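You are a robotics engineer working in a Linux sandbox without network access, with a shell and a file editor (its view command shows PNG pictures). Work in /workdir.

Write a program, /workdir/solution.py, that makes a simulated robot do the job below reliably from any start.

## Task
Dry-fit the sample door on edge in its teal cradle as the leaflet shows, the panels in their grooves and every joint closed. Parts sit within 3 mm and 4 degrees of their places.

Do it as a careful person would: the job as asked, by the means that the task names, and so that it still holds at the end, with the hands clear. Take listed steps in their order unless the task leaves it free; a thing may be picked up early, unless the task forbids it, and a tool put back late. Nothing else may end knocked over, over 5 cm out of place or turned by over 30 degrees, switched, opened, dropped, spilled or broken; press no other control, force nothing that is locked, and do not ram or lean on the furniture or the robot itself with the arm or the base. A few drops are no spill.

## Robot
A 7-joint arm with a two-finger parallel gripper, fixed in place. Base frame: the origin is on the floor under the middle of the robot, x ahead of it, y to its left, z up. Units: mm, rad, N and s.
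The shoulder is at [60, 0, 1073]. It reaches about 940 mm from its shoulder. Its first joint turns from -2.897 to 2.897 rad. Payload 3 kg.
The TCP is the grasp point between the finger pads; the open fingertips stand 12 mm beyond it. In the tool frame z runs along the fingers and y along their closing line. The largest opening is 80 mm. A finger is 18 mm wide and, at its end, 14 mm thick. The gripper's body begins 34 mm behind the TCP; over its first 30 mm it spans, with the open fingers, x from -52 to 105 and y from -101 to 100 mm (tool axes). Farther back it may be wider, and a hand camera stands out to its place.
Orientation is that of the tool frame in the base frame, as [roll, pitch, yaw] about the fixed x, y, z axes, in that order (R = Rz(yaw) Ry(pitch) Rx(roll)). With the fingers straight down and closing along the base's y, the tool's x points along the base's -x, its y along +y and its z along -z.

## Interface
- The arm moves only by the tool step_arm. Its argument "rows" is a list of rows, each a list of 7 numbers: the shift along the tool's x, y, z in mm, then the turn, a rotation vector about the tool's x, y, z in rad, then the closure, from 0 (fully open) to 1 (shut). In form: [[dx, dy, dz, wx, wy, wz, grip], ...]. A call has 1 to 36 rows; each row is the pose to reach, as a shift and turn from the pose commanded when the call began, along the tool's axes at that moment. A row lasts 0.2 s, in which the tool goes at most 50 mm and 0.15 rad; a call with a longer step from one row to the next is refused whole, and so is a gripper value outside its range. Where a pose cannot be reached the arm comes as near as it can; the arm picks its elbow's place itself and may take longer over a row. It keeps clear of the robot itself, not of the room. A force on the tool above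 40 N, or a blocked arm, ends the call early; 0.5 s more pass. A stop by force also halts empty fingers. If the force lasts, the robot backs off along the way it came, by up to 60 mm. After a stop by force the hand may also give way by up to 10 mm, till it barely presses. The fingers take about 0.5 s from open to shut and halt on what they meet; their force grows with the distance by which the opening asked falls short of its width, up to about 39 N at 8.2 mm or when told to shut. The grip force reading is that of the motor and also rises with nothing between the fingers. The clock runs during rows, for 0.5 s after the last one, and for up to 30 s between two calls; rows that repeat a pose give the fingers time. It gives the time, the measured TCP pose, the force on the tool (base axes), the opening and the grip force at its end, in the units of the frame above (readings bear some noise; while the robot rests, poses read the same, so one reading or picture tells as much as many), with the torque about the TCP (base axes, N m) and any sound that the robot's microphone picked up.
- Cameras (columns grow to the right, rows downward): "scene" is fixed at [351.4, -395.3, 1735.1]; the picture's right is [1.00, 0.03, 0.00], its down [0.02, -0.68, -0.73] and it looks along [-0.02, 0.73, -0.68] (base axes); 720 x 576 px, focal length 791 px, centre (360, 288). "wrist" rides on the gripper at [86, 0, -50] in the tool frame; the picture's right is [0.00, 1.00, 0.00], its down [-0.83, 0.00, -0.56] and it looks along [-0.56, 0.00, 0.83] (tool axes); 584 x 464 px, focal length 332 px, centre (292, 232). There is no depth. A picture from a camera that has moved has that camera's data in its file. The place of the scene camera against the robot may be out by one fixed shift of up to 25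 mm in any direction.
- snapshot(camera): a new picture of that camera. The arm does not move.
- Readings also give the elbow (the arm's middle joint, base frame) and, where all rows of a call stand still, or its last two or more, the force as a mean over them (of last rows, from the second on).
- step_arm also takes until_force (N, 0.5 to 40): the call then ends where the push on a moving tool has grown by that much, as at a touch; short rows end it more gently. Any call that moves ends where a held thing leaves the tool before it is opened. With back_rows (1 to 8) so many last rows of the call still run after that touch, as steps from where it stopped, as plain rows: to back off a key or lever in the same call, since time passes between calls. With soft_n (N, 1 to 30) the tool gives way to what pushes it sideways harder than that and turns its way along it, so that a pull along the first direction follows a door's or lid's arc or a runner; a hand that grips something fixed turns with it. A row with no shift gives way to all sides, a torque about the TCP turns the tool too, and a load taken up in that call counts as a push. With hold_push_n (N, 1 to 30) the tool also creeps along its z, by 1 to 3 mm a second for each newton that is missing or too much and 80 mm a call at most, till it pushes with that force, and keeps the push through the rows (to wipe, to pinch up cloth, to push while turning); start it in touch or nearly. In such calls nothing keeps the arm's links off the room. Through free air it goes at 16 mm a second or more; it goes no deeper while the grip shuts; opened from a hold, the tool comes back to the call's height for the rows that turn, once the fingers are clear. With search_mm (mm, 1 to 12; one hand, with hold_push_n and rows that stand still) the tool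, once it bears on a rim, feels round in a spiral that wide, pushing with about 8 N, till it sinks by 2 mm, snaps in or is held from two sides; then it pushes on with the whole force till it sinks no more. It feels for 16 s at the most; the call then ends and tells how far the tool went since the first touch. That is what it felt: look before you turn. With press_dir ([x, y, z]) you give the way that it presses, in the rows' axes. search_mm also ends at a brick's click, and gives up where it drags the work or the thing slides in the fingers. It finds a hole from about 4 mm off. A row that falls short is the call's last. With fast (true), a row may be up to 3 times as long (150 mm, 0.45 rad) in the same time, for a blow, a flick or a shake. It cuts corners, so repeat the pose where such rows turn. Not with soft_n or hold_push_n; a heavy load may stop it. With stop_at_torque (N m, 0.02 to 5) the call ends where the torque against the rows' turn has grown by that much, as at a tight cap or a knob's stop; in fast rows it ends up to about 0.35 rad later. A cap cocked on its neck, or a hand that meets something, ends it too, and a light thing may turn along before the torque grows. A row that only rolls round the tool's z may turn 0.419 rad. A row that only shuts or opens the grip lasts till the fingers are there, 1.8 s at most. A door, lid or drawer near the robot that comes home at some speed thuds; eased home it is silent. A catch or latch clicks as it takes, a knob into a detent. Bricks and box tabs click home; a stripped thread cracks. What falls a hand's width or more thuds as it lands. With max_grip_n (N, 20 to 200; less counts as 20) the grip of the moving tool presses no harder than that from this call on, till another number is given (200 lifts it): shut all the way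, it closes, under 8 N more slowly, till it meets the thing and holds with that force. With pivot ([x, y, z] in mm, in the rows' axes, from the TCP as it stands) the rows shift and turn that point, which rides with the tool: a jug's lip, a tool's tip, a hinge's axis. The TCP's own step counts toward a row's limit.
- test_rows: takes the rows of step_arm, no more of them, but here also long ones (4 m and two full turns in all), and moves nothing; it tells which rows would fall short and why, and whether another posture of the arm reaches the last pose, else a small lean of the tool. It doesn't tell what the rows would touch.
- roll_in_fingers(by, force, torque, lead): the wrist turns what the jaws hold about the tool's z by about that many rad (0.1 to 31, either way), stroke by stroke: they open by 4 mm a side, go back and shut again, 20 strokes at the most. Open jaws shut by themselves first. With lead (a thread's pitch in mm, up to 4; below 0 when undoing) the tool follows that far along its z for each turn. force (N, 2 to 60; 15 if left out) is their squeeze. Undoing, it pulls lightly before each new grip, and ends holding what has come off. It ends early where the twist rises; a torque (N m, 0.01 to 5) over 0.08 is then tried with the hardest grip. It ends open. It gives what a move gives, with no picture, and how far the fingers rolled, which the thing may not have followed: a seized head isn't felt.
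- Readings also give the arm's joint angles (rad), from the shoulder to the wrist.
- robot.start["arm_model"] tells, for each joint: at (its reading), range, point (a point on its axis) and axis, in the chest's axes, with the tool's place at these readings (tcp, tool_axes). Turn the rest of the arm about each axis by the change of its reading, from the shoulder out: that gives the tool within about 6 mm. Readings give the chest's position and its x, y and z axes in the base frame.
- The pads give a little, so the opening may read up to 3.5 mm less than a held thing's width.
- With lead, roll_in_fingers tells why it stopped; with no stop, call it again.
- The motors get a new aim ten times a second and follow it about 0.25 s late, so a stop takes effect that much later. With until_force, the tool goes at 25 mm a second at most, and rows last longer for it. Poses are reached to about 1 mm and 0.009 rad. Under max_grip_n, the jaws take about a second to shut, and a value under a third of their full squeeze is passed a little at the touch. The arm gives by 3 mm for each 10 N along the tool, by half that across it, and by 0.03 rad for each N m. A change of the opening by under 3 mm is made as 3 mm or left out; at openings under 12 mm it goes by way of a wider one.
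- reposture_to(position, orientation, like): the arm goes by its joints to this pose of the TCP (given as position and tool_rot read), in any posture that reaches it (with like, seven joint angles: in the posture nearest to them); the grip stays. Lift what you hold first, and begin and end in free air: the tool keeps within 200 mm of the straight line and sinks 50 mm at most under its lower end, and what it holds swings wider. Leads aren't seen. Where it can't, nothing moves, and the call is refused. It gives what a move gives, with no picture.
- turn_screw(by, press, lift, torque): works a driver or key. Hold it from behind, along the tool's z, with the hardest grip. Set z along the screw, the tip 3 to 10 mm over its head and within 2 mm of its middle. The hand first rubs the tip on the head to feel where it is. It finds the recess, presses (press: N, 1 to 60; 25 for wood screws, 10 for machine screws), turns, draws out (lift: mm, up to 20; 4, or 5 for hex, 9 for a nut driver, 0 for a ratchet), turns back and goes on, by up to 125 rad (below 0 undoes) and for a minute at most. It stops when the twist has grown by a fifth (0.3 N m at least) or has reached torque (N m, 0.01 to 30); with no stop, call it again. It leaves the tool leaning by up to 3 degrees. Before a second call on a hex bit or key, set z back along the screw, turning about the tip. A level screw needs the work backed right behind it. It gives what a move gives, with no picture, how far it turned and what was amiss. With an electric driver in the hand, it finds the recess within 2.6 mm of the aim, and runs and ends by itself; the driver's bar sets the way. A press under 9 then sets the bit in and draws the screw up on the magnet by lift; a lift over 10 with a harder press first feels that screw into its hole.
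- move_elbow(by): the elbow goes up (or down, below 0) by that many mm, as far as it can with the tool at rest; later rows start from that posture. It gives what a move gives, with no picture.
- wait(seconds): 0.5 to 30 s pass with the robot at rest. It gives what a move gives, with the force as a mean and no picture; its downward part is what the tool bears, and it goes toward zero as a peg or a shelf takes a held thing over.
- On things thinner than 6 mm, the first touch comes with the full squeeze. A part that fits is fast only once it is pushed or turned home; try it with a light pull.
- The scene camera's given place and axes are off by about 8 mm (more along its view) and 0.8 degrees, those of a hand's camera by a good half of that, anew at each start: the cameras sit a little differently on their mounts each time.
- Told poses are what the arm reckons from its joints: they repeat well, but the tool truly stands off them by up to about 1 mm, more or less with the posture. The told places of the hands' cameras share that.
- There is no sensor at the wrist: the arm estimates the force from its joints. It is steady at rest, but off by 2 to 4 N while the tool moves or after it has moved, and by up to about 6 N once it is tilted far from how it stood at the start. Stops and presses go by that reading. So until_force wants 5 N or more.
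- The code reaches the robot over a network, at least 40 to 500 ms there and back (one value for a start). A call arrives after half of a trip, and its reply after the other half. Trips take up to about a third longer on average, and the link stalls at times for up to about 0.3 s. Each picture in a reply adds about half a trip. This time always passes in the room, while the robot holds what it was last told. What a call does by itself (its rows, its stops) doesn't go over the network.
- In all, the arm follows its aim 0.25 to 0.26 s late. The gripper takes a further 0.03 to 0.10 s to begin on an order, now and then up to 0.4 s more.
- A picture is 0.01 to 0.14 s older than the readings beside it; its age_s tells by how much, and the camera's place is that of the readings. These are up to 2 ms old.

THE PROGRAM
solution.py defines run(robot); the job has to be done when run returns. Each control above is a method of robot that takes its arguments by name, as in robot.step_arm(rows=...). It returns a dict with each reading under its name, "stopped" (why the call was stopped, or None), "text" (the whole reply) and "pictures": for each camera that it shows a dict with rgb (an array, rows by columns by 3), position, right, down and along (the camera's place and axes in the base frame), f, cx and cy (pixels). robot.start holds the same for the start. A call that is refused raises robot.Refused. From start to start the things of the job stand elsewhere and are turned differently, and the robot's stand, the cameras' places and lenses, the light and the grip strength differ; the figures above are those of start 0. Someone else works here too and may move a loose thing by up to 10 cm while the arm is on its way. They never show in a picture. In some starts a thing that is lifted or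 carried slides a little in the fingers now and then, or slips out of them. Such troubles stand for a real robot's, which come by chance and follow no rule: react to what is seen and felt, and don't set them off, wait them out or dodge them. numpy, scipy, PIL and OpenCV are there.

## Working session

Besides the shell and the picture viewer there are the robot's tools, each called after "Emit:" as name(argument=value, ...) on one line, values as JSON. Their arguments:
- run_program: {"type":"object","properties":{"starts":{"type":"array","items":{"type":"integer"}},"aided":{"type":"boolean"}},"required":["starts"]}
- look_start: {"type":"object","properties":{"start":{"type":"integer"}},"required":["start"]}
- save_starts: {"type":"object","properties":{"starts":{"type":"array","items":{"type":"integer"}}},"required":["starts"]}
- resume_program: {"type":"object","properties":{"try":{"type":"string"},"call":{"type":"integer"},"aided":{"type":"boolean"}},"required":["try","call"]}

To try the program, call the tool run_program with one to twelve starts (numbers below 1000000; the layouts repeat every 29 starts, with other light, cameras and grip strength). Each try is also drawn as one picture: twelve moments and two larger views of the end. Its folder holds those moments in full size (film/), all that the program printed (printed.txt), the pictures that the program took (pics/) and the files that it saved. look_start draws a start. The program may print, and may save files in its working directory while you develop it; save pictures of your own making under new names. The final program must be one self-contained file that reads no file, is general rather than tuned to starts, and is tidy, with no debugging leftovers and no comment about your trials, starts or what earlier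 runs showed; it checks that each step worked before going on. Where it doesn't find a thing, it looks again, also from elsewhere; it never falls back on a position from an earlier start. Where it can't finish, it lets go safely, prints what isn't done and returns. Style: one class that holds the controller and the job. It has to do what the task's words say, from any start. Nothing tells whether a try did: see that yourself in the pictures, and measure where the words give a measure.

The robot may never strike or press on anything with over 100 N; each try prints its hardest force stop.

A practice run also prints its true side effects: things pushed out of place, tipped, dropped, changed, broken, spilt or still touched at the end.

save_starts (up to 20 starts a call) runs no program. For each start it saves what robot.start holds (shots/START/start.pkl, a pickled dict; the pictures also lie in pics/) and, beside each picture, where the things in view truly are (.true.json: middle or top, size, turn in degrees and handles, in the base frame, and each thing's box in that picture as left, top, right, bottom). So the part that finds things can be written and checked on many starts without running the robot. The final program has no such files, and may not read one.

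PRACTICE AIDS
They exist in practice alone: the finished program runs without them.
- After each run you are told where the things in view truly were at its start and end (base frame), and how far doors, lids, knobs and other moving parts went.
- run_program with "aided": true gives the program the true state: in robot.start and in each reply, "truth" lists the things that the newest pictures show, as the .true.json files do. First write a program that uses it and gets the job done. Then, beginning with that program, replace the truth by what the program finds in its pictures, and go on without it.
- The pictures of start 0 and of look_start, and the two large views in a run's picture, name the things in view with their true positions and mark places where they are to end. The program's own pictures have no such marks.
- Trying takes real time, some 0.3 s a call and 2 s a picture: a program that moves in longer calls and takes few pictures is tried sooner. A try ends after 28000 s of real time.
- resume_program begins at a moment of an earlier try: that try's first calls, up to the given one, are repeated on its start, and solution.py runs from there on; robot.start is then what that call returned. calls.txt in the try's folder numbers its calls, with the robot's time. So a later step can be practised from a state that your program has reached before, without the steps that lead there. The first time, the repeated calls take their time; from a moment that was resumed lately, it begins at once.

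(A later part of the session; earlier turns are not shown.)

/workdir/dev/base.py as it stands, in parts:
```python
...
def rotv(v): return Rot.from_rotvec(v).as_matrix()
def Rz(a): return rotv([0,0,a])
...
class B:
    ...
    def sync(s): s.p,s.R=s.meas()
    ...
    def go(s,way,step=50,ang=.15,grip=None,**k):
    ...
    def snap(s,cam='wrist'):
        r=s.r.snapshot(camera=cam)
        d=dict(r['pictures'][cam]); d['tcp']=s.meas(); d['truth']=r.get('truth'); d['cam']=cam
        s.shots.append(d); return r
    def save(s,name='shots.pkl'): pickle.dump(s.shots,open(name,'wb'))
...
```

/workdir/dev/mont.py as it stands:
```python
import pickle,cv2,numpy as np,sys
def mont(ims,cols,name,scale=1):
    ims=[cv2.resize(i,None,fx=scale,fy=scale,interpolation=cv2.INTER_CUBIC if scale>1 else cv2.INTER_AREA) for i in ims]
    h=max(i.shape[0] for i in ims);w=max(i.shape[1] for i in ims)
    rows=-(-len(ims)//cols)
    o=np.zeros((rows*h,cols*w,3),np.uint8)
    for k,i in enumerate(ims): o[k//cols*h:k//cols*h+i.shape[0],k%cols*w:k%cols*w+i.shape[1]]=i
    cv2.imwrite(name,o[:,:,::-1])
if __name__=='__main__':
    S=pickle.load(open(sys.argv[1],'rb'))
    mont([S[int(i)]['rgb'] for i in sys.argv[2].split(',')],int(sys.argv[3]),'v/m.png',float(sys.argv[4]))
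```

View /workdir/v/m.png

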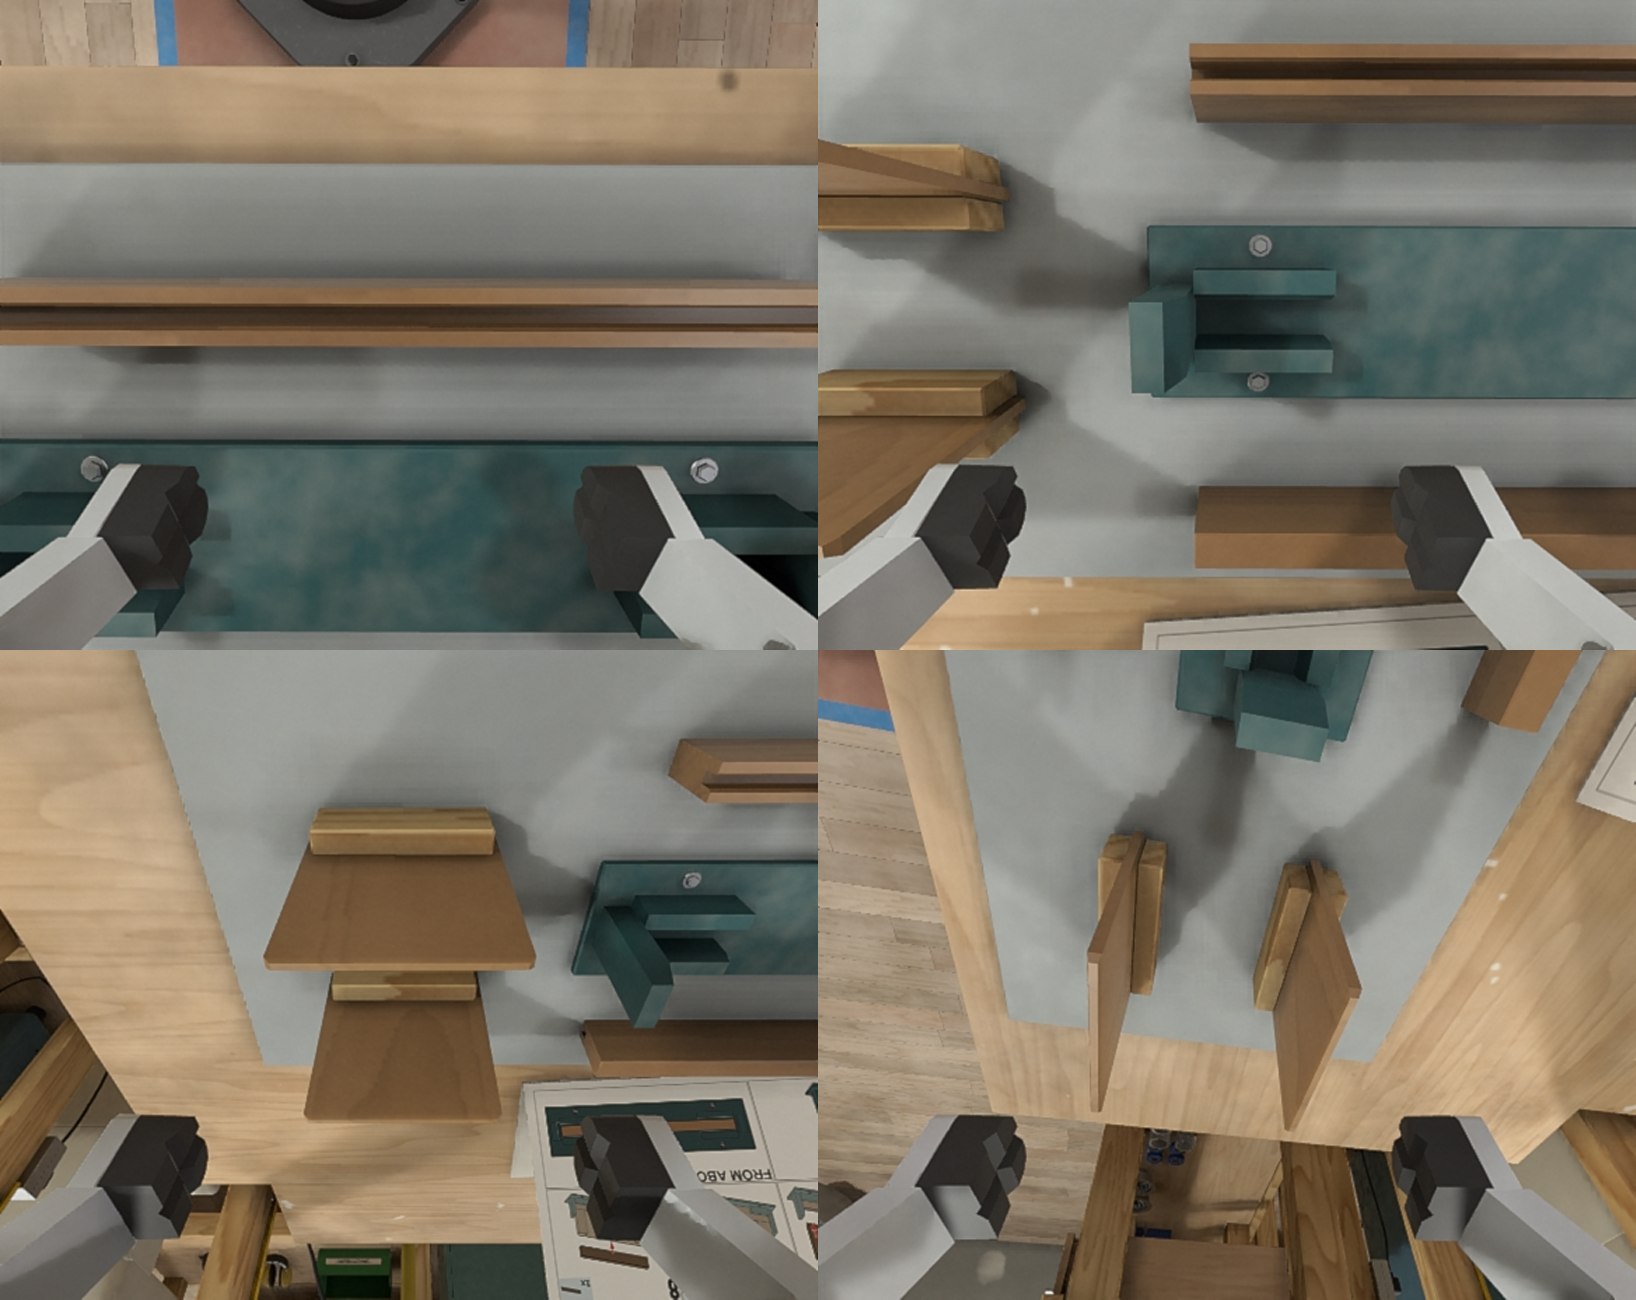

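View /workdir/v/leaf.png

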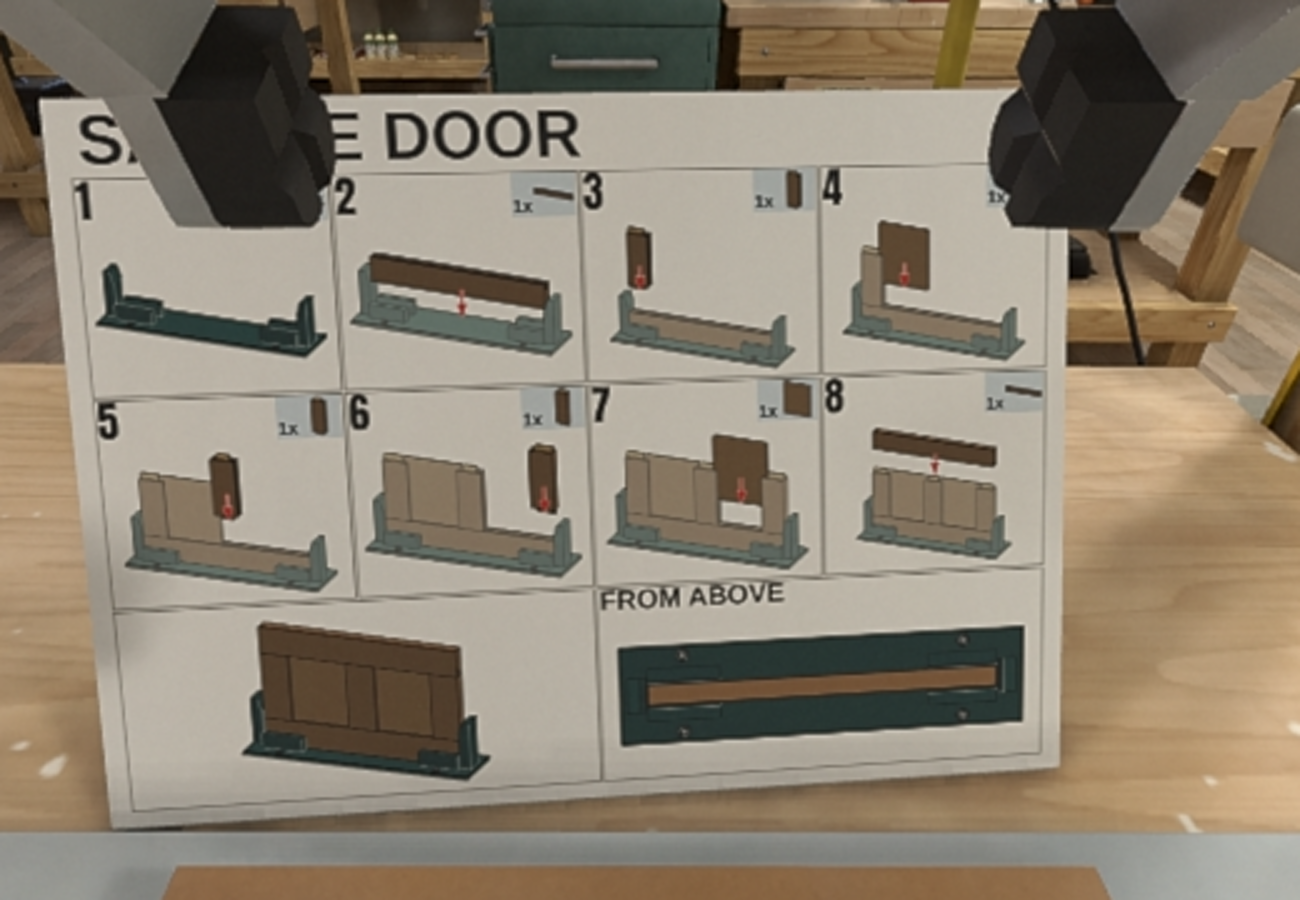

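```bash
cd /workdir; cat > dev/meas.py <<'E'
import pickle,cv2,numpy as np,sys
from scipy.spatial.transform import Rotation as Rot
from scipy.optimize import least_squares
from scipy.ndimage import map_coordinates,gaussian_filter
sys.path.insert(0,'dev')
from base import *
from mont import mont
S=pickle.load(open('runs/005_start0/shots.pkl','rb'))[:18]
def camof(s,m):
    R=np.array([s['right'],s['down'],s['along']]).T
    u,_,vt=np.linalg.svd(R);R=u@vt
    return np.array(s['position'])+R@m[:3],R@rotv(m[3:6])
def proj(s,c,P,m):
    q=(P-c[0])@c[1]; x=q[:,:2]/np.maximum(q[:,2:],1e-3)
    x=x*(1+m[7]*(x**2).sum(1,keepdims=True))
    return x*(s['f']+m[6])+[s['cx']-.5,s['cy']-.5],q[:,2]
def box(x0,x1,y0,y1,z0,z1): return np.array([[x,y,z] for x in(x0,x1) for y in(y0,y1) for z in(z0,z1)],float)
EDG=[(i,j) for i in range(8) for j in range(i+1,8) if bin(i^j).count('1')==1]
P0=dict(kx=403.,ky=530.,kz=732.,ka=-45.,bh=8.,bl=185.,bw=45.,cx0=101.,cx1=161.,cy0=10.,cy1=20.,ch=32.,px0=161.,px1=175.,pw=18.,ph=90.,
  sx=0.,sy=-105.,sa=0.,gw=4.,gd=11.,tx=0.,ty=110.,ta=0.,
  hx0=-250.,hy0=-60.,hx1=-330.,hy1=-60.,hx2=-250.,hy2=50.,hl=25.,hs=3.5,hw=17.,hh=14.,
  p1x=310.,p1y=-60.,p2x=310.,p2y=50.,sl=50.,sw=17.,sh=35.,
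  r1x=-217.,r1y=-151.,r1a=80.,r2x=-299.,r2y=-124.,r2a=29.,rl=54.,rt=3.,rgw=4.,rgd=10.,tw=12.,tl=64.,
  m0=0.,m1=0.,m2=0.,m3=0.,m4=0.,m5=0.,m6=0.,m7=0.)
def model(p):
    K=Rz(np.radians(p['ka']));O=np.array([p['kx'],p['ky'],p['kz']]);B=[]
    def add(b,x=0,y=0,a=0): B.append((b@Rz(np.radians(a)).T+[x,y,0])@K.T+O)
    add(box(-440,440,-160,160,-12,0))
    add(box(-p['bl'],p['bl'],-p['bw'],p['bw'],0,p['bh']))
    for sx in(-1,1):
        for sy in(-1,1): add(box(sx*p['cx0'],sx*p['cx1'],sy*p['cy0'],sy*p['cy1'],p['bh'],p['ch']))
        add(box(sx*p['px0'],sx*p['px1'],-p['pw'],p['pw'],p['bh'],p['ph']))
    a=(p['sx'],p['sy'],p['sa'])
    add(box(-160,160,-9.5,-p['gw'],0,45),*a);add(box(-160,160,p['gw'],9.5,0,45),*a);add(box(-160,160,-p['gw'],p['gw'],0,45-p['gd']),*a)
    add(box(-160,160,-9.5,9.5,0,45),p['tx'],p['ty'],p['ta'])
    for i in range(3):
        for s in(-1,1): add(box(-p['hl'],p['hl'],s*p['hs'],s*p['hw'],0,p['hh']),p[f'hx{i}'],p[f'hy{i}'])
    for i in(1,2):
        add(box(-55,55,-3,3,0,129),p[f'p{i}x'],p[f'p{i}y'])
        for s in(-1,1): add(box(-p['sl'],p['sl'],s*3.5,s*p['sw'],0,p['sh']),p[f'p{i}x'],p[f'p{i}y'])
    for i in(1,2):
        a=(p[f'r{i}x'],p[f'r{i}y'],p[f'r{i}a'])
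        add(box(-p['rl'],p['rl'],-22.5,22.5,0,9.5-p['rgw']),*a);add(box(-p['rl'],p['rl'],-22.5,22.5,9.5+p['rgw'],19),*a)
        add(box(-p['tl'],p['tl'],-p['tw'],p['tw'] if i==1 else 22.5,9.5-p['rt'],9.5+p['rt']),*a)
    return np.array(B)
def hidden(B,c,P):
    h=np.zeros(len(P),bool)
    for b in B:
        A=np.linalg.inv(np.array([b[4]-b[0],b[2]-b[0],b[1]-b[0]]))
        o=(c-b[0])@A;d=(P-c)@A
        L=np.linalg.norm([b[4]-b[0],b[2]-b[0],b[1]-b[0]],axis=1);e=.15/L
        with np.errstate(all='ignore'):
            t0=(e-o)/d;t1=(1-e-o)/d
        lo=np.minimum(t0,t1).max(1);hi=np.maximum(t0,t1).min(1)
        h|=(lo<hi)&(lo<1)&(hi>0)
    return h
def mm(p): return np.array([p[f'm{i}'] for i in range(8)])
def samples(p,s):
    B=model(p);I=[]
    for k,b in enumerate(B):
        for i,j in EDG:
            n=max(2,int(np.linalg.norm(b[i]-b[j])/4))
            I+=[(k,i,j,(t+.5)/n) for t in range(n)]
    I=np.array(I);k,i,j=I[:,:3].astype(int).T;t=I[:,3:]
    P=B[k,i]*(1-t)+B[k,j]*t;c=camof(s,mm(p))
    u,z=proj(s,c,P,mm(p));u2,_=proj(s,c,P+(B[k,j]-B[k,i])*1e-3,mm(p))
    ok=(z>20)&(u[:,0]>6)&(u[:,0]<578)&(u[:,1]>6)&(u[:,1]<458)&~hidden(B,c[0],P)
    ok&=~((u[:,1]>325)&(np.abs(u[:,0]-292)>110))
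    d=u2-u;d/=np.linalg.norm(d,axis=1,keepdims=True)+1e-12
    return k[ok],i[ok],j[ok],t[ok],u[ok],d[ok][:,::-1]*[1,-1]
def draw(p,s,sc=2):
    k,i,j,t,u,n=samples(p,s)
    im=cv2.resize(s['rgb'],None,fx=sc,fy=sc,interpolation=cv2.INTER_CUBIC)
    for a in u: cv2.circle(im,tuple(np.round(((a+.5)*sc-.5)*8).astype(int)),8,(255,0,255),-1,cv2.LINE_AA,3)
    return im
def fit(p,free,rng,views=range(18)):
    obs=[]
    for v in views:
        s=S[v];k,i,j,t,u,n=samples(p,s)
        im=gaussian_filter(np.log(s['rgb'].astype(float)+15),(.7,.7,0))
        o=np.arange(-rng-1,rng+1.01,.25);Q=u[:,None]+o[None,:,None]*n[:,None]
        V=np.stack([map_coordinates(im[...,c],[Q[...,1],Q[...,0]],order=1,mode='nearest') for c in range(3)],-1)
        V=np.exp(V)
        g=np.linalg.norm(V[:,4:]-V[:,:-4],axis=-1);o=o[2:-2]
        b=(g*np.exp(-.5*(o/rng/1.2)**2)).argmax(1);r=np.arange(len(b))
        ok=(b>0)&(b<len(o)-1)&(g[r,b]>6)
        b=np.clip(b,1,len(o)-2);den=g[r,b-1]-2*g[r,b]+g[r,b+1]
        off=o[b]+.25*np.clip(.5*(g[r,b-1]-g[r,b+1])/np.minimum(den,-1e-6),-1,1)
        obs.append((s,k[ok],i[ok],j[ok],t[ok],(u+off[:,None]*n)[ok],n[ok]))
    def res(x):
        q=dict(p);q.update(zip(free,x));B=model(q);m=mm(q)
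        return np.concatenate([((proj(s,camof(s,m),B[k,i]*(1-t)+B[k,j]*t,m)[0]-u)*n).sum(1) for s,k,i,j,t,u,n in obs])
    r=least_squares(res,[p[f] for f in free],loss='cauchy',f_scale=max(.3,rng/6),x_scale='jac',max_nfev=10)
    q=dict(p);q.update(zip(free,r.x));print(rng,len(r.fun),np.median(np.abs(r.fun)))
    return q
if __name__=='__main__':
    p=P0
    M=[f'm{i}' for i in range(6)]
    for rng in(10,7,5,4): p=fit(p,M,rng)
    print(mm(p))
    pickle.dump(p,open('v/p.pkl','wb'))
    mont([draw(p,S[i],1.5) for i in(1,3,13,15)],2,'v/m.png')
E
time python3 dev/meas.py
```

```text
10 21263 1.420014327234634
7 20930 1.082891261338957
5 20252 0.9053248320311825
4 19837 0.7976592850615101
[ 4.49764162e+00  2.88163692e+00  8.62894697e-01  7.14739287e-03
 -5.94171906e-03 -1.97672190e-05  0.00000000e+00  0.00000000e+00]
real	0m5.462s
user	0m6.258s
sys	0m0.280s
```

View /workdir/v/m.png

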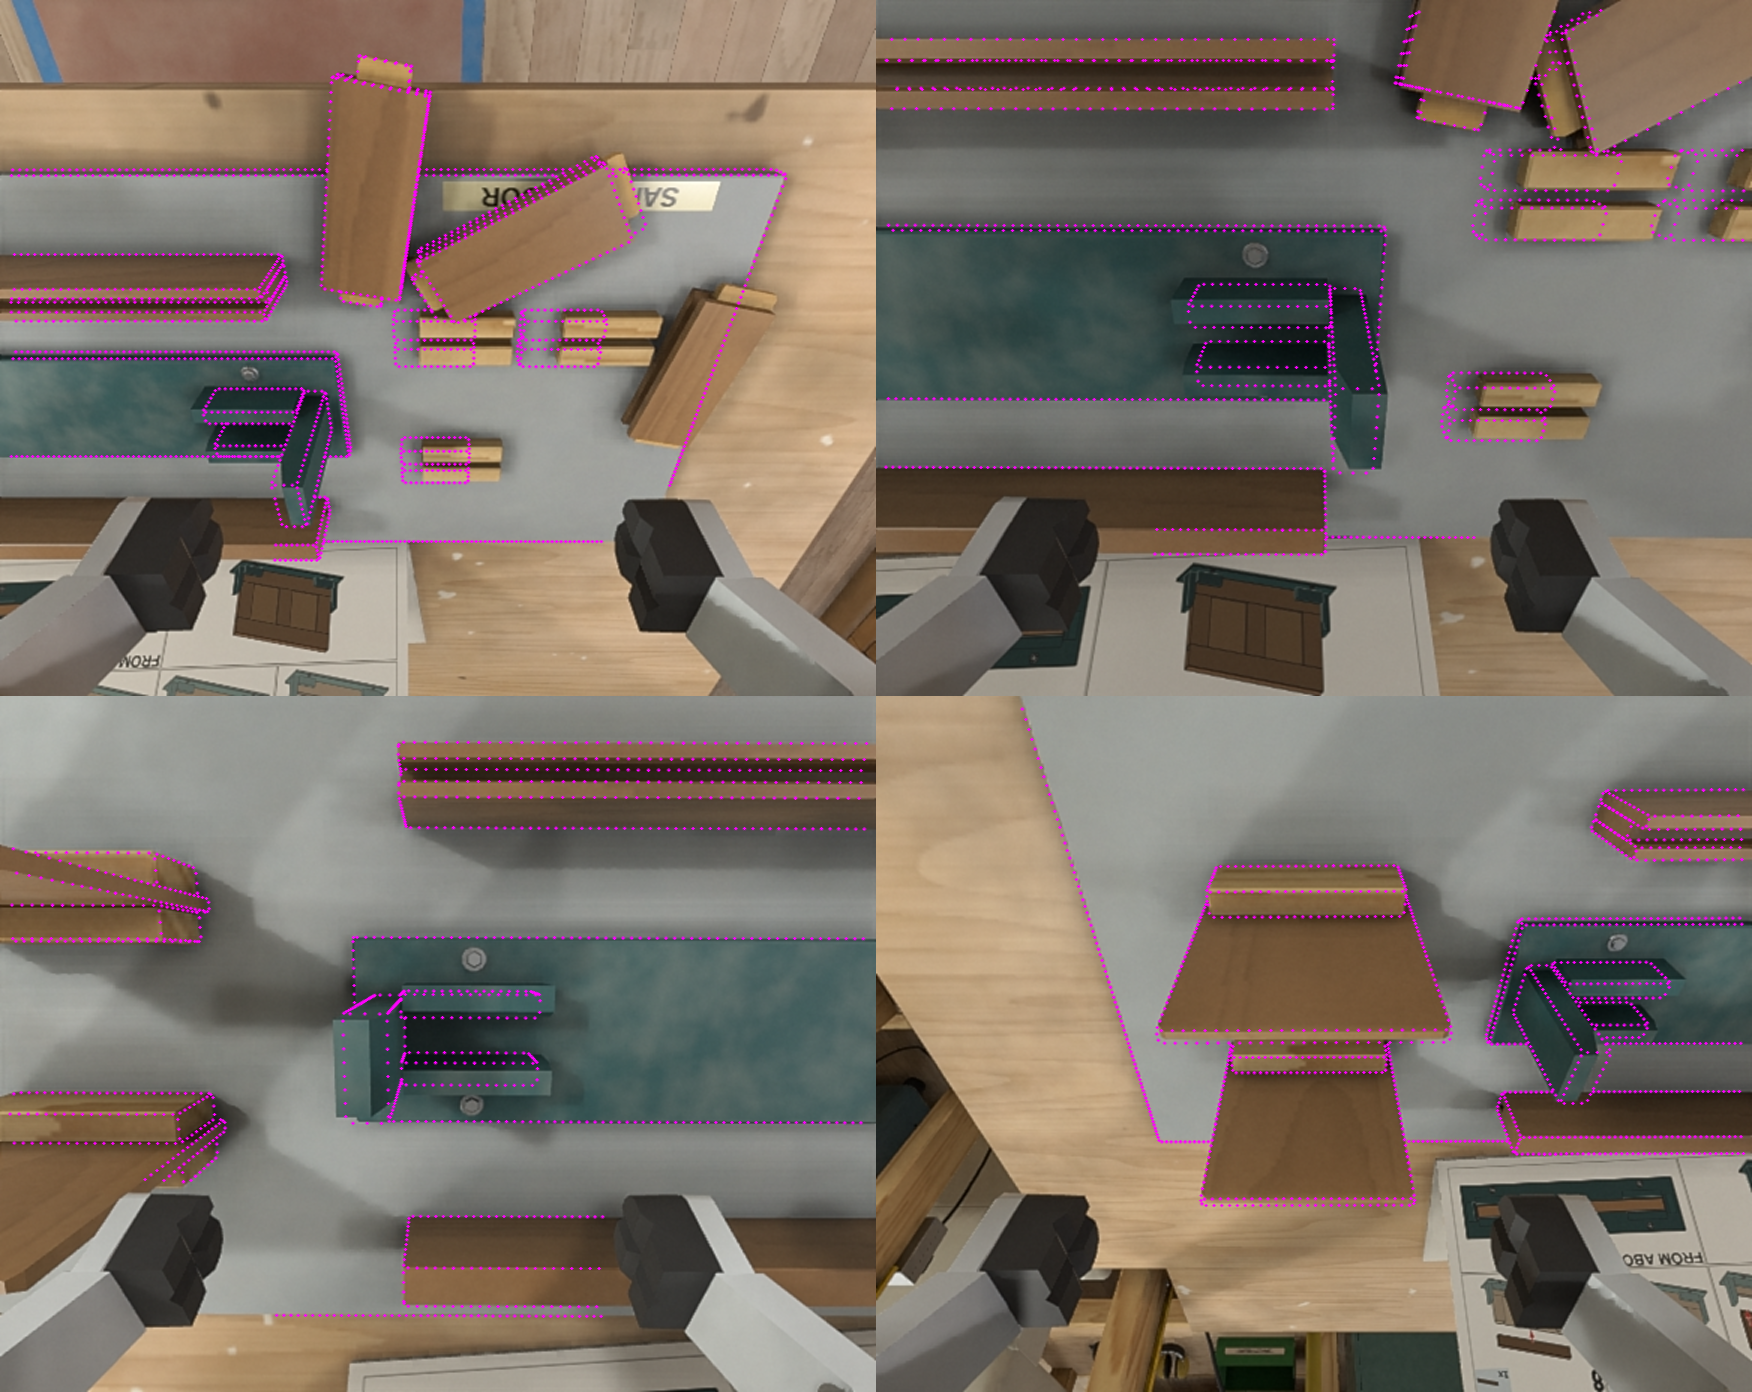

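```bash
cd /workdir; cat > dev/meas2.py <<'E'
import sys; sys.path.insert(0,'dev')
import meas
from meas import *
from scipy.spatial import ConvexHull
# every solid is a prism with a hexagonal section (12 vertices)
def prism(poly,a,b,axis):
    poly=list(poly)
    n=len(poly)
    V=np.array([np.insert(np.array(q,float),axis,t) for t in(a,b) for q in poly])
    E=[(i,(i+1)%n) for i in range(n)]+[(n+i,n+(i+1)%n) for i in range(n)]+[(i,n+i) for i in range(n)]
    return V,E
def bx(x0,x1,y0,y1,z0,z1): return prism([(y0,z0),(y1,z0),(y1,z1),(y0,z1)],x0,x1,0)
def model(p):
    K=Rz(np.radians(p['ka']));O=np.array([p['kx'],p['ky'],p['kz']]);B=[]
    def add(b,x=0,y=0,a=0): B.append(((b[0]@Rz(np.radians(a)).T+[x,y,0])@K.T+O,b[1]))
    add(bx(-440,440,-160,160,-12,0))
    add(bx(-p['bl'],p['bl'],-p['bw'],p['bw'],0,p['bh']))
    for sx in(-1,1):
        for sy in(-1,1): add(prism([(sy*p['cy0'],p['bh']),(sy*p['cy1'],p['bh']),(sy*p['cy1'],p['ch']),(sy*p['cy2'],p['ch']),(sy*p['cy0'],p['ch2'])],sx*p['cx0'],sx*p['cx1'],0))
        add(prism([(sx*p['px0'],p['bh']),(sx*p['px1'],p['bh']),(sx*p['px1'],p['ph']),(sx*p['px2'],p['ph']),(sx*p['px0'],p['ph2'])],-p['pw'],p['pw'],1))
    a=(p['sx'],p['sy'],p['sa'])
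    add(bx(-160,160,-9.5,-p['gw'],45-p['gd'],45),*a);add(bx(-160,160,p['gw'],9.5,45-p['gd'],45),*a);add(bx(-160,160,-9.5,9.5,0,45-p['gd']),*a)
    add(bx(-160,160,-9.5,9.5,0,45),p['tx'],p['ty'],p['ta'])
    for i in range(3):
        for s in(-1,1): add(bx(-p['hl'],p['hl'],s*p['hs'],s*p['hw'],0,p['hh']),p[f'hx{i}'],p[f'hy{i}'])
    for i in(1,2):
        add(bx(-p['pl'],p['pl'],-p['pt'],p['pt'],0,p['pz']),p[f'p{i}x'],p[f'p{i}y'])
        for s in(-1,1): add(bx(-p['sl'],p['sl'],s*3.5,s*p['sw'],0,p['sh']),p[f'p{i}x'],p[f'p{i}y'])
    for i in(1,2):
        a=(p[f'r{i}x'],p[f'r{i}y'],p[f'r{i}a'])
        add(bx(-p['rl'],p['rl'],-22.5,22.5,0,9.5-p['rgw']),*a);add(bx(-p['rl'],p['rl'],-22.5,22.5,9.5+p['rgw'],19),*a)
        t,l,c,e=p['rt'],p['tl'],p['tc'],p['te']
        add(prism([(-l,9.5-e),(-l+c,9.5-t),(l-c,9.5-t),(l,9.5-e),(l,9.5+e),(l-c,9.5+t),(-l+c,9.5+t),(-l,9.5+e)],-p['tw'] if i==1 else -p['to'],p['tw'] if i==1 else p['tw2'],1),*a)
    return B
def flat(B):
    return np.array([(V[i],V[j]) for V,E in B for i,j in E])
def hidden(B,c,P):
    h=np.zeros(len(P),bool)
    for V,_ in B:
        q=ConvexHull(V).equations
        o=q[:,:3]@c+q[:,3]+.1;d=(P-c)@q[:,:3].T
        with np.errstate(all='ignore'): t=-o/d
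        lo=np.where(d<0,t,-1e9).max(1);hi=np.where(d>0,t,1e9).min(1)
        h|=(lo<hi)&(lo<1)&(hi>0)
    return h
def samples(p,s):
    B=model(p);F=flat(B);I=[]
    for k,(a,b) in enumerate(F):
        n=max(2,int(np.linalg.norm(a-b)/3));I+=[(k,(t+.5)/n) for t in range(n)]
    I=np.array(I);k=I[:,0].astype(int);t=I[:,1:]
    P=F[k,0]*(1-t)+F[k,1]*t;c=camof(s,mm(p))
    u,z=proj(s,c,P,mm(p));u2,_=proj(s,c,P+(F[k,1]-F[k,0])*1e-3,mm(p))
    ok=(z>20)&(u[:,0]>6)&(u[:,0]<578)&(u[:,1]>6)&(u[:,1]<458)&~hidden(B,c[0],P)
    ok&=~((u[:,1]>325)&(np.abs(u[:,0]-292)>110))
    d=u2-u;d/=np.linalg.norm(d,axis=1,keepdims=True)+1e-12
    return k[ok],t[ok],u[ok],d[ok][:,::-1]*[1,-1]
def draw(p,s,sc=2,roi=None):
    k,t,u,n=samples(p,s)
    im=cv2.resize(s['rgb'],None,fx=sc,fy=sc,interpolation=cv2.INTER_CUBIC)
    im=(255*(im/255.)**.7).astype(np.uint8)
    for a in u: cv2.circle(im,tuple(np.round(((a+.5)*sc-.5)*8).astype(int)),8,(255,0,255),-1,cv2.LINE_AA,3)
    if roi: im=im[int(roi[1]*sc):int(roi[3]*sc),int(roi[0]*sc):int(roi[2]*sc)]
    return im
def fit(p,free,rng,views=range(17)):
    obs=[]
    for v in views:
        s=S[v];k,t,u,n=samples(p,s)
        im=gaussian_filter(s['rgb'].astype(float),(.5,.5,0))
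        o=np.arange(-rng-1,rng+1.01,.25);Q=u[:,None]+o[None,:,None]*n[:,None]
        V=np.stack([map_coordinates(im[...,c],[Q[...,1],Q[...,0]],order=1,mode='nearest') for c in range(3)],-1)
        g=np.linalg.norm(V[:,4:]-V[:,:-4],axis=-1);o=o[2:-2]
        b=(g*np.exp(-.5*(o/rng/1.2)**2)).argmax(1);r=np.arange(len(b))
        ok=(b>0)&(b<len(o)-1)&(g[r,b]>5)
        b=np.clip(b,1,len(o)-2);den=g[r,b-1]-2*g[r,b]+g[r,b+1]
        off=o[b]+.25*np.clip(.5*(g[r,b-1]-g[r,b+1])/np.minimum(den,-1e-6),-1,1)
        obs.append((v,s,k[ok],t[ok],(u+off[:,None]*n)[ok],n[ok]))
    def res(x,split=False):
        q=dict(p);q.update(zip(free,x));F=flat(model(q));m=mm(q)
        R=[((proj(s,camof(s,m+np.r_[[q.get(f'v{v}_{a}',0) for a in range(6)],0,0]),F[k,0]*(1-t)+F[k,1]*t,m)[0]-u)*n).sum(1) for v,s,k,t,u,n in obs]
        return R if split else np.concatenate(R)
    r=least_squares(res,[p[f] for f in free],loss='cauchy',f_scale=max(.3,rng/6),x_scale='jac',max_nfev=8)
    q=dict(p);q.update(zip(free,r.x));print(rng,len(r.fun),np.median(np.abs(r.fun)),np.round([np.median(np.abs(a)) for a in res(r.x,True)],2))
    return q
if __name__=='__main__':
    p=pickle.load(open('v/p.pkl','rb'))
    p.update(hx0=-270,hx1=-360,hx2=-270,hl=30,cx0=95,cy0=10.2,cy1=23,cy2=13,ch=36,ch2=30,px1=178,px2=166,ph2=78,r2a=29+180,to=22.5,tw2=12,tc=3,te=1.5,pl=55,pt=3,pz=129,pw=18)
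    p['r2a']=29
    free=[k for k in p if k not in('m6','m7')]
    for rng in(5,4,3,2,2,1.5): p=fit(p,free,rng)
    print({k:round(float(v),2) if k[0]!='m' else round(float(v),4) for k,v in p.items()})
    pickle.dump(p,open('v/p2.pkl','wb'))
    q=p
    for rng in(1.5,1.5): q=fit(q,free+['m6','m7'],rng)
    print({k:round(float(v),2) if k[0]!='m' else round(float(v),4) for k,v in q.items()})
    mont([draw(p,S[3],3,(170,130,500,330)),draw(p,S[13],3,(150,130,480,330)),draw(p,S[10],3,(180,80,510,330)),draw(p,S[9],3,(0,0,330,250))],2,'v/m.png')
E
time python3 dev/meas2.py
```

```text
5 30579 0.7518804586915269 [0.65 0.63 0.71 0.94 0.72 0.98 0.67 0.91 1.13 1.02 0.94 0.6  1.07 0.49
 0.66 0.76 0.89]
4 29446 0.530945479594789 [0.51 0.4  0.57 0.54 0.43 0.86 0.51 0.54 0.5  0.64 0.52 0.51 0.57 0.43
 0.51 0.63 0.77]
3 28104 0.42963751595446276 [0.34 0.29 0.56 0.47 0.3  0.76 0.42 0.47 0.32 0.49 0.43 0.35 0.43 0.38
 0.47 0.5  0.68]
2 27352 0.3450133838480015 [0.24 0.29 0.41 0.4  0.28 0.7  0.36 0.38 0.3  0.45 0.36 0.28 0.42 0.33
 0.34 0.42 0.57]
2 27785 0.33880864592405047 [0.25 0.28 0.41 0.37 0.27 0.71 0.33 0.4  0.27 0.46 0.35 0.28 0.47 0.32
 0.3  0.45 0.54]
1.5 27709 0.3099395568214373 [0.24 0.28 0.35 0.32 0.26 0.65 0.32 0.36 0.27 0.42 0.33 0.25 0.4  0.31
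 0.29 0.44 0.51]
{'kx': 403.15, 'ky': 530.38, 'kz': 732.13, 'ka': -44.98, 'bh': 8.82, 'bl': 184.98, 'bw': 44.98, 'cx0': 94.95, 'cx1': 160.04, 'cy0': 10.21, 'cy1': 23.83, 'ch': 33.68, 'px0': 160.6, 'px1': 177.94, 'pw': 15.99, 'ph': 89.91, 'sx': 0.01, 'sy': -105.06, 'sa': -0.02, 'gw': 4.45, 'gd': 11.54, 'tx': 0.02, 'ty': 109.64, 'ta': -0.09, 'hx0': -270.32, 'hy0': -60.09, 'hx1': -360.59, 'hy1': -59.92, 'hx2': -269.98, 'hy2': 50.33, 'hl': 29.52, 'hs': 3.3, 'hw': 17.94, 'hh': 10.85, 'p1x': 309.91, 'p1y': -60.25, 'p2x': 310.07, 'p2y': 49.87, 'sl': 49.15, 'sw': 17.74, 'sh': 32.94, 'r1x': -217.15, 'r1y': -150.99, 'r1a': 79.76, 'r2x': -299.3, 'r2y': -124.33, 'r2a': 28.44, 'rl': 55.05, 'rt': 3.3, 'rgw': 3.19, 'rgd': 4556531058.22, 'tw': 12.41, 'tl': 64.32, 'm0': 4.5902, 'm1': 3.1886, 'm2': 0.9306, 'm3': 0.0076, 'm4': -0.0052, 'm5': -0.0005, 'm6': 0.0, 'm7': 0.0, 'cy2': 16.24, 'ch2': 51.03, 'px2': 166.58, 'ph2': 68.93, 'to': 22.66, 'tw2': 12.58, 'tc': 4.43, 'te': 1.76, 'pl': 55.16, 'pt': 2.96, 'pz': 128.76}
1.5 27654 0.30622724736504436 [0.23 0.28 0.35 0.31 0.25 0.65 0.32 0.36 0.28 0.4  0.33 0.25 0.38 0.3
 0.28 0.44 0.51]
1.5 27853 0.3072378468257722 [0.24 0.28 0.34 0.32 0.25 0.65 0.32 0.37 0.27 0.42 0.33 0.25 0.38 0.3
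 0.29 0.43 0.51]
{'kx': 403.15, 'ky': 530.38, 'kz': 732.14, 'ka': -44.98, 'bh': 8.83, 'bl': 184.99, 'bw': 44.98, 'cx0': 94.97, 'cx1': 160.04, 'cy0': 10.19, 'cy1': 23.85, 'ch': 33.7, 'px0': 160.6, 'px1': 177.94, 'pw': 15.99, 'ph': 89.92, 'sx': 0.0, 'sy': -105.06, 'sa': -0.02, 'gw': 4.45, 'gd': 11.54, 'tx': 0.02, 'ty': 109.65, 'ta': -0.09, 'hx0': -270.35, 'hy0': -60.08, 'hx1': -360.59, 'hy1': -59.9, 'hx2': -269.97, 'hy2': 50.36, 'hl': 29.52, 'hs': 3.3, 'hw': 17.94, 'hh': 10.84, 'p1x': 309.91, 'p1y': -60.26, 'p2x': 310.07, 'p2y': 49.87, 'sl': 49.15, 'sw': 17.74, 'sh': 32.94, 'r1x': -217.16, 'r1y': -151.01, 'r1a': 79.77, 'r2x': -299.29, 'r2y': -124.34, 'r2a': 28.44, 'rl': 55.07, 'rt': 3.26, 'rgw': 3.17, 'rgd': 17715792756483.14, 'tw': 12.34, 'tl': 64.32, 'm0': 4.5923, 'm1': 3.1902, 'm2': 0.908, 'm3': 0.0075, 'm4': -0.0052, 'm5': -0.0005, 'm6': -0.0072, 'm7': 0.0001, 'cy2': 16.24, 'ch2': 51.1, 'px2': 166.58, 'ph2': 68.87, 'to': 22.64, 'tw2': 12.57, 'tc': 5.08, 'te': 1.76, 'pl': 55.16, 'pt': 2.96, 'pz': 128.81}
real	0m36.531s
user	0m54.080s
sys	0m0.635s
```

View /workdir/v/m.png

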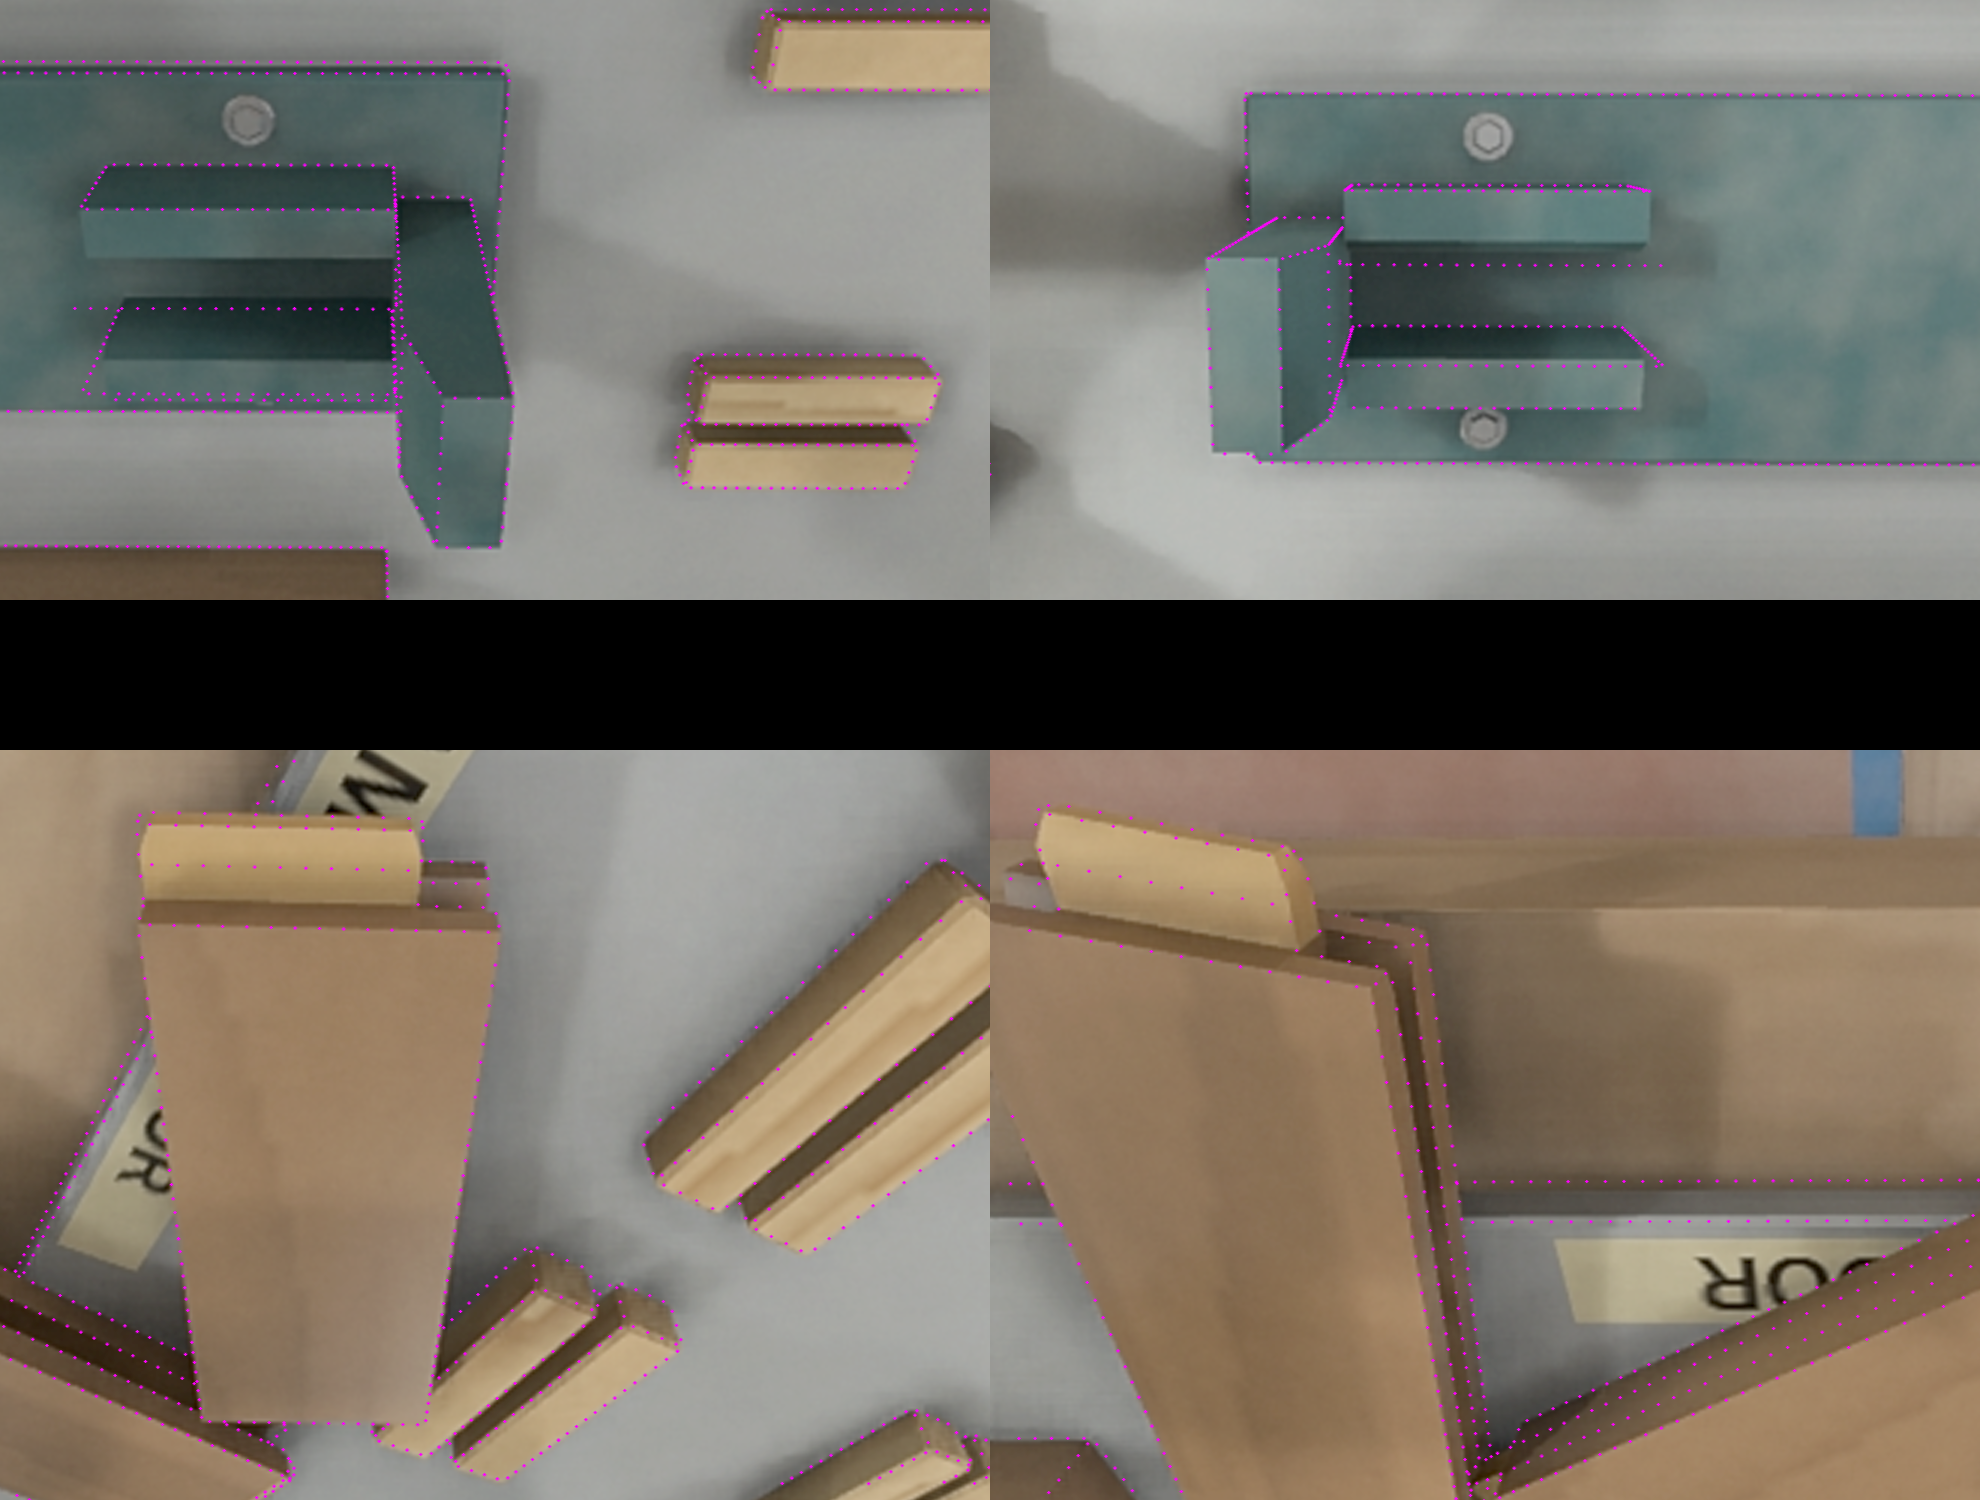

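```bash
cd /workdir; cat > dev/ex2.py <<'E'
def run(robot):
    b=B(robot)
    c=robot.start['pictures']['scene']; a=np.array(c['along']); r=np.array(c['right']); d=np.array(c['down']); P=np.array(c['position'])
    t=robot.test_rows(rows=[[0,0,50,0,0,0,0],[0,900,0,0,0,0,0],[0,0,0,0,1.5,0,0]]); print(t)
    t=robot.test_rows(rows=[[0,0,50,0,0,0,0]]); print(t)
    for y,z in((a,r),(-a,r),(d,r),(-d,r)):
        R=np.array([np.cross(y,z),y,z]).T
        p=P+a*430+r*110
        try:
            b.last=robot.reposture_to(position=[float(v) for v in p],orientation=[float(v) for v in Rot.from_matrix(R).as_euler('xyz')])
            print(b.last['text']); b.sync(); b.snap('scene')
        except robot.Refused as e: print('refused',e)
    b.go([(b.p,b.R)],grip=1); print(b.last['text']); b.snap('scene'); b.snap()
    b.go([(b.p,b.R)],grip=.5); print(b.last['text']); b.snap()
    b.go([(b.p,b.R)],grip=.76); print(b.last['text']); b.snap()
    b.save()
E
cat dev/base.py dev/ex2.py > solution.py
```

```text
(no output)
```

Emit:
run_program(starts=[0])

```text
start 0: the program ran to its end; ended at 24 s after 17 calls; force stops 0; side effects: none; picture: runs/006_start0/film.png
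truly, at the start (base frame, mm): door stile middle [329.0, 456.0, 754.0], turned -45.0 degrees; door stile middle [481.0, 608.0, 754.0], turned -45.0 degrees; end rail middle [82.0, 802.0, 741.0], turned -57.0 degrees; mid rail middle [143.0, 577.0, 741.0], turned -55.0 degrees; end rail middle [104.0, 654.0, 741.0], turned 74.0 degrees; door panel middle [580.0, 269.0, 796.0], turned -45.0 degrees; door panel middle [658.0, 346.0, 796.0], turned -45.0 degrees; door cradle middle [403.0, 530.0, 777.0], turned -45.0 degrees; sample door kit board middle [403.0, 530.0, 743.0], turned -45.0 degrees
truly, at the end (base frame, mm): door stile middle [329.0, 456.0, 754.0], turned -45.0 degrees; door stile middle [481.0, 608.0, 754.0], turned -45.0 degrees; door panel middle [580.0, 269.0, 796.0], turned -45.0 degrees; door panel middle [658.0, 346.0, 796.0], turned -45.0 degrees
2.7]
tool_rot: [-1.571, -0.749, -1.539]
force: [-2.4, -1.4, 1.6]
torque: [0.02, 0.25, -0.01]
finger_gap: 80.0
grip_force: 0.1
joint angles: [0.038, -0.771, -0.405, 2.197, -2.14, -0.335, -0.443]
elbow: [-105.1, -39.0, 1352.0]
chest position: [0.0, -0.1, 1073.2]
chest axes: [[1.0, 0.0, 0.0], [0.0, 1.0, 0.0], [0.0, 0.0, 1.0]]
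time_s: 18.6
position: [451.7, -77.2, 1442.6]
tool_rot: [1.569, 0.749, 1.599]
force: [-3.0, -1.7, 1.7]
torque: [0.02, 0.22, 0.09]
finger_gap: 80.0
grip_force: 0.0
joint angles: [-0.044, -0.916, 0.026, 2.47, 1.33, 0.059, -0.487]
elbow: [-140.0, 10.9, 1331.1]
chest position: [0.0, -0.2, 1073.2]
chest axes: [[1.0, 0.0, 0.0], [0.0, 1.0, 0.0001], [0.0, -0.0001, 1.0]]
go [ 451.7  -77.2 1442.6] err [0.1 0.2 0.1] [0.    0.    0.001] F [-2.9, -1.4, 1.9] gap 0.0 None q [-0.044, -0.916, 0.026, 2.47, 1.328, 0.061, -0.485] []
time_s: 20.5
position: [451.8, -77.0, 1442.7]
tool_rot: [1.569, 0.749, 1.6]
force: [-2.9, -1.4, 1.9]
mean force: [-2.89, -1.39, 1.9]
torque: [0.03, 0.24, 0.07]
finger_gap: 0.0
grip_force: 27.6
joint angles: [-0.044, -0.916, 0.026, 2.47, 1.328, 0.061, -0.485]
elbow: [-140.0, 10.9, 1331.1]
joints allow a turn about the tool's z of: [0.524, -5.236]
chest position: [0.0, -0.1, 1073.2]
chest axes: [[1.0, 0.0, 0.0], [0.0, 1.0, 0.0], [0.0, 0.0, 1.0]]
go [ 451.7  -77.2 1442.6] err [0.1 0.2 0.1] [0.    0.    0.001] F [-2.7, -1.5, 2.1] gap 40.0 None q [-0.044, -0.916, 0.026, 2.47, 1.328, 0.061, -0.485] []
time_s: 22.4
position: [451.8, -77.0, 1442.7]
tool_rot: [1.569, 0.749, 1.6]
force: [-2.7, -1.5, 2.1]
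mean force: [-2.84, -1.38, 1.93]
torque: [0.03, 0.26, 0.07]
finger_gap: 40.0
grip_force: 0.0
joint angles: [-0.044, -0.916, 0.026, 2.47, 1.328, 0.061, -0.485]
elbow: [-140.0, 10.9, 1331.1]
joints allow a turn about the tool's z of: [0.524, -5.236]
chest position: [0.0, -0.1, 1073.2]
chest axes: [[1.0, 0.0, 0.0], [0.0, 1.0, 0.0], [0.0, 0.0, 1.0]]
go [ 451.7  -77.2 1442.6] err [0.1 0.2 0.1] [0.    0.    0.001] F [-2.7, -1.2, 1.9] gap 19.0 None q [-0.044, -0.916, 0.026, 2.47, 1.328, 0.061, -0.485] []
time_s: 24.0
position: [451.8, -77.0, 1442.7]
tool_rot: [1.569, 0.749, 1.6]
force: [-2.7, -1.2, 1.9]
mean force: [-2.88, -1.37, 1.94]
torque: [0.03, 0.23, 0.05]
finger_gap: 19.0
grip_force: 0.1
joint angles: [-0.044, -0.916, 0.026, 2.47, 1.328, 0.061, -0.485]
elbow: [-140.0, 10.9, 1331.1]
joints allow a turn about the tool's z of: [0.524, -5.236]
chest position: [0.0, -0.1, 1073.2]
chest axes: [[1.0, 0.0, 0.0], [0.0, 1.0, 0.0], [0.0, 0.0, 1.0]]
```

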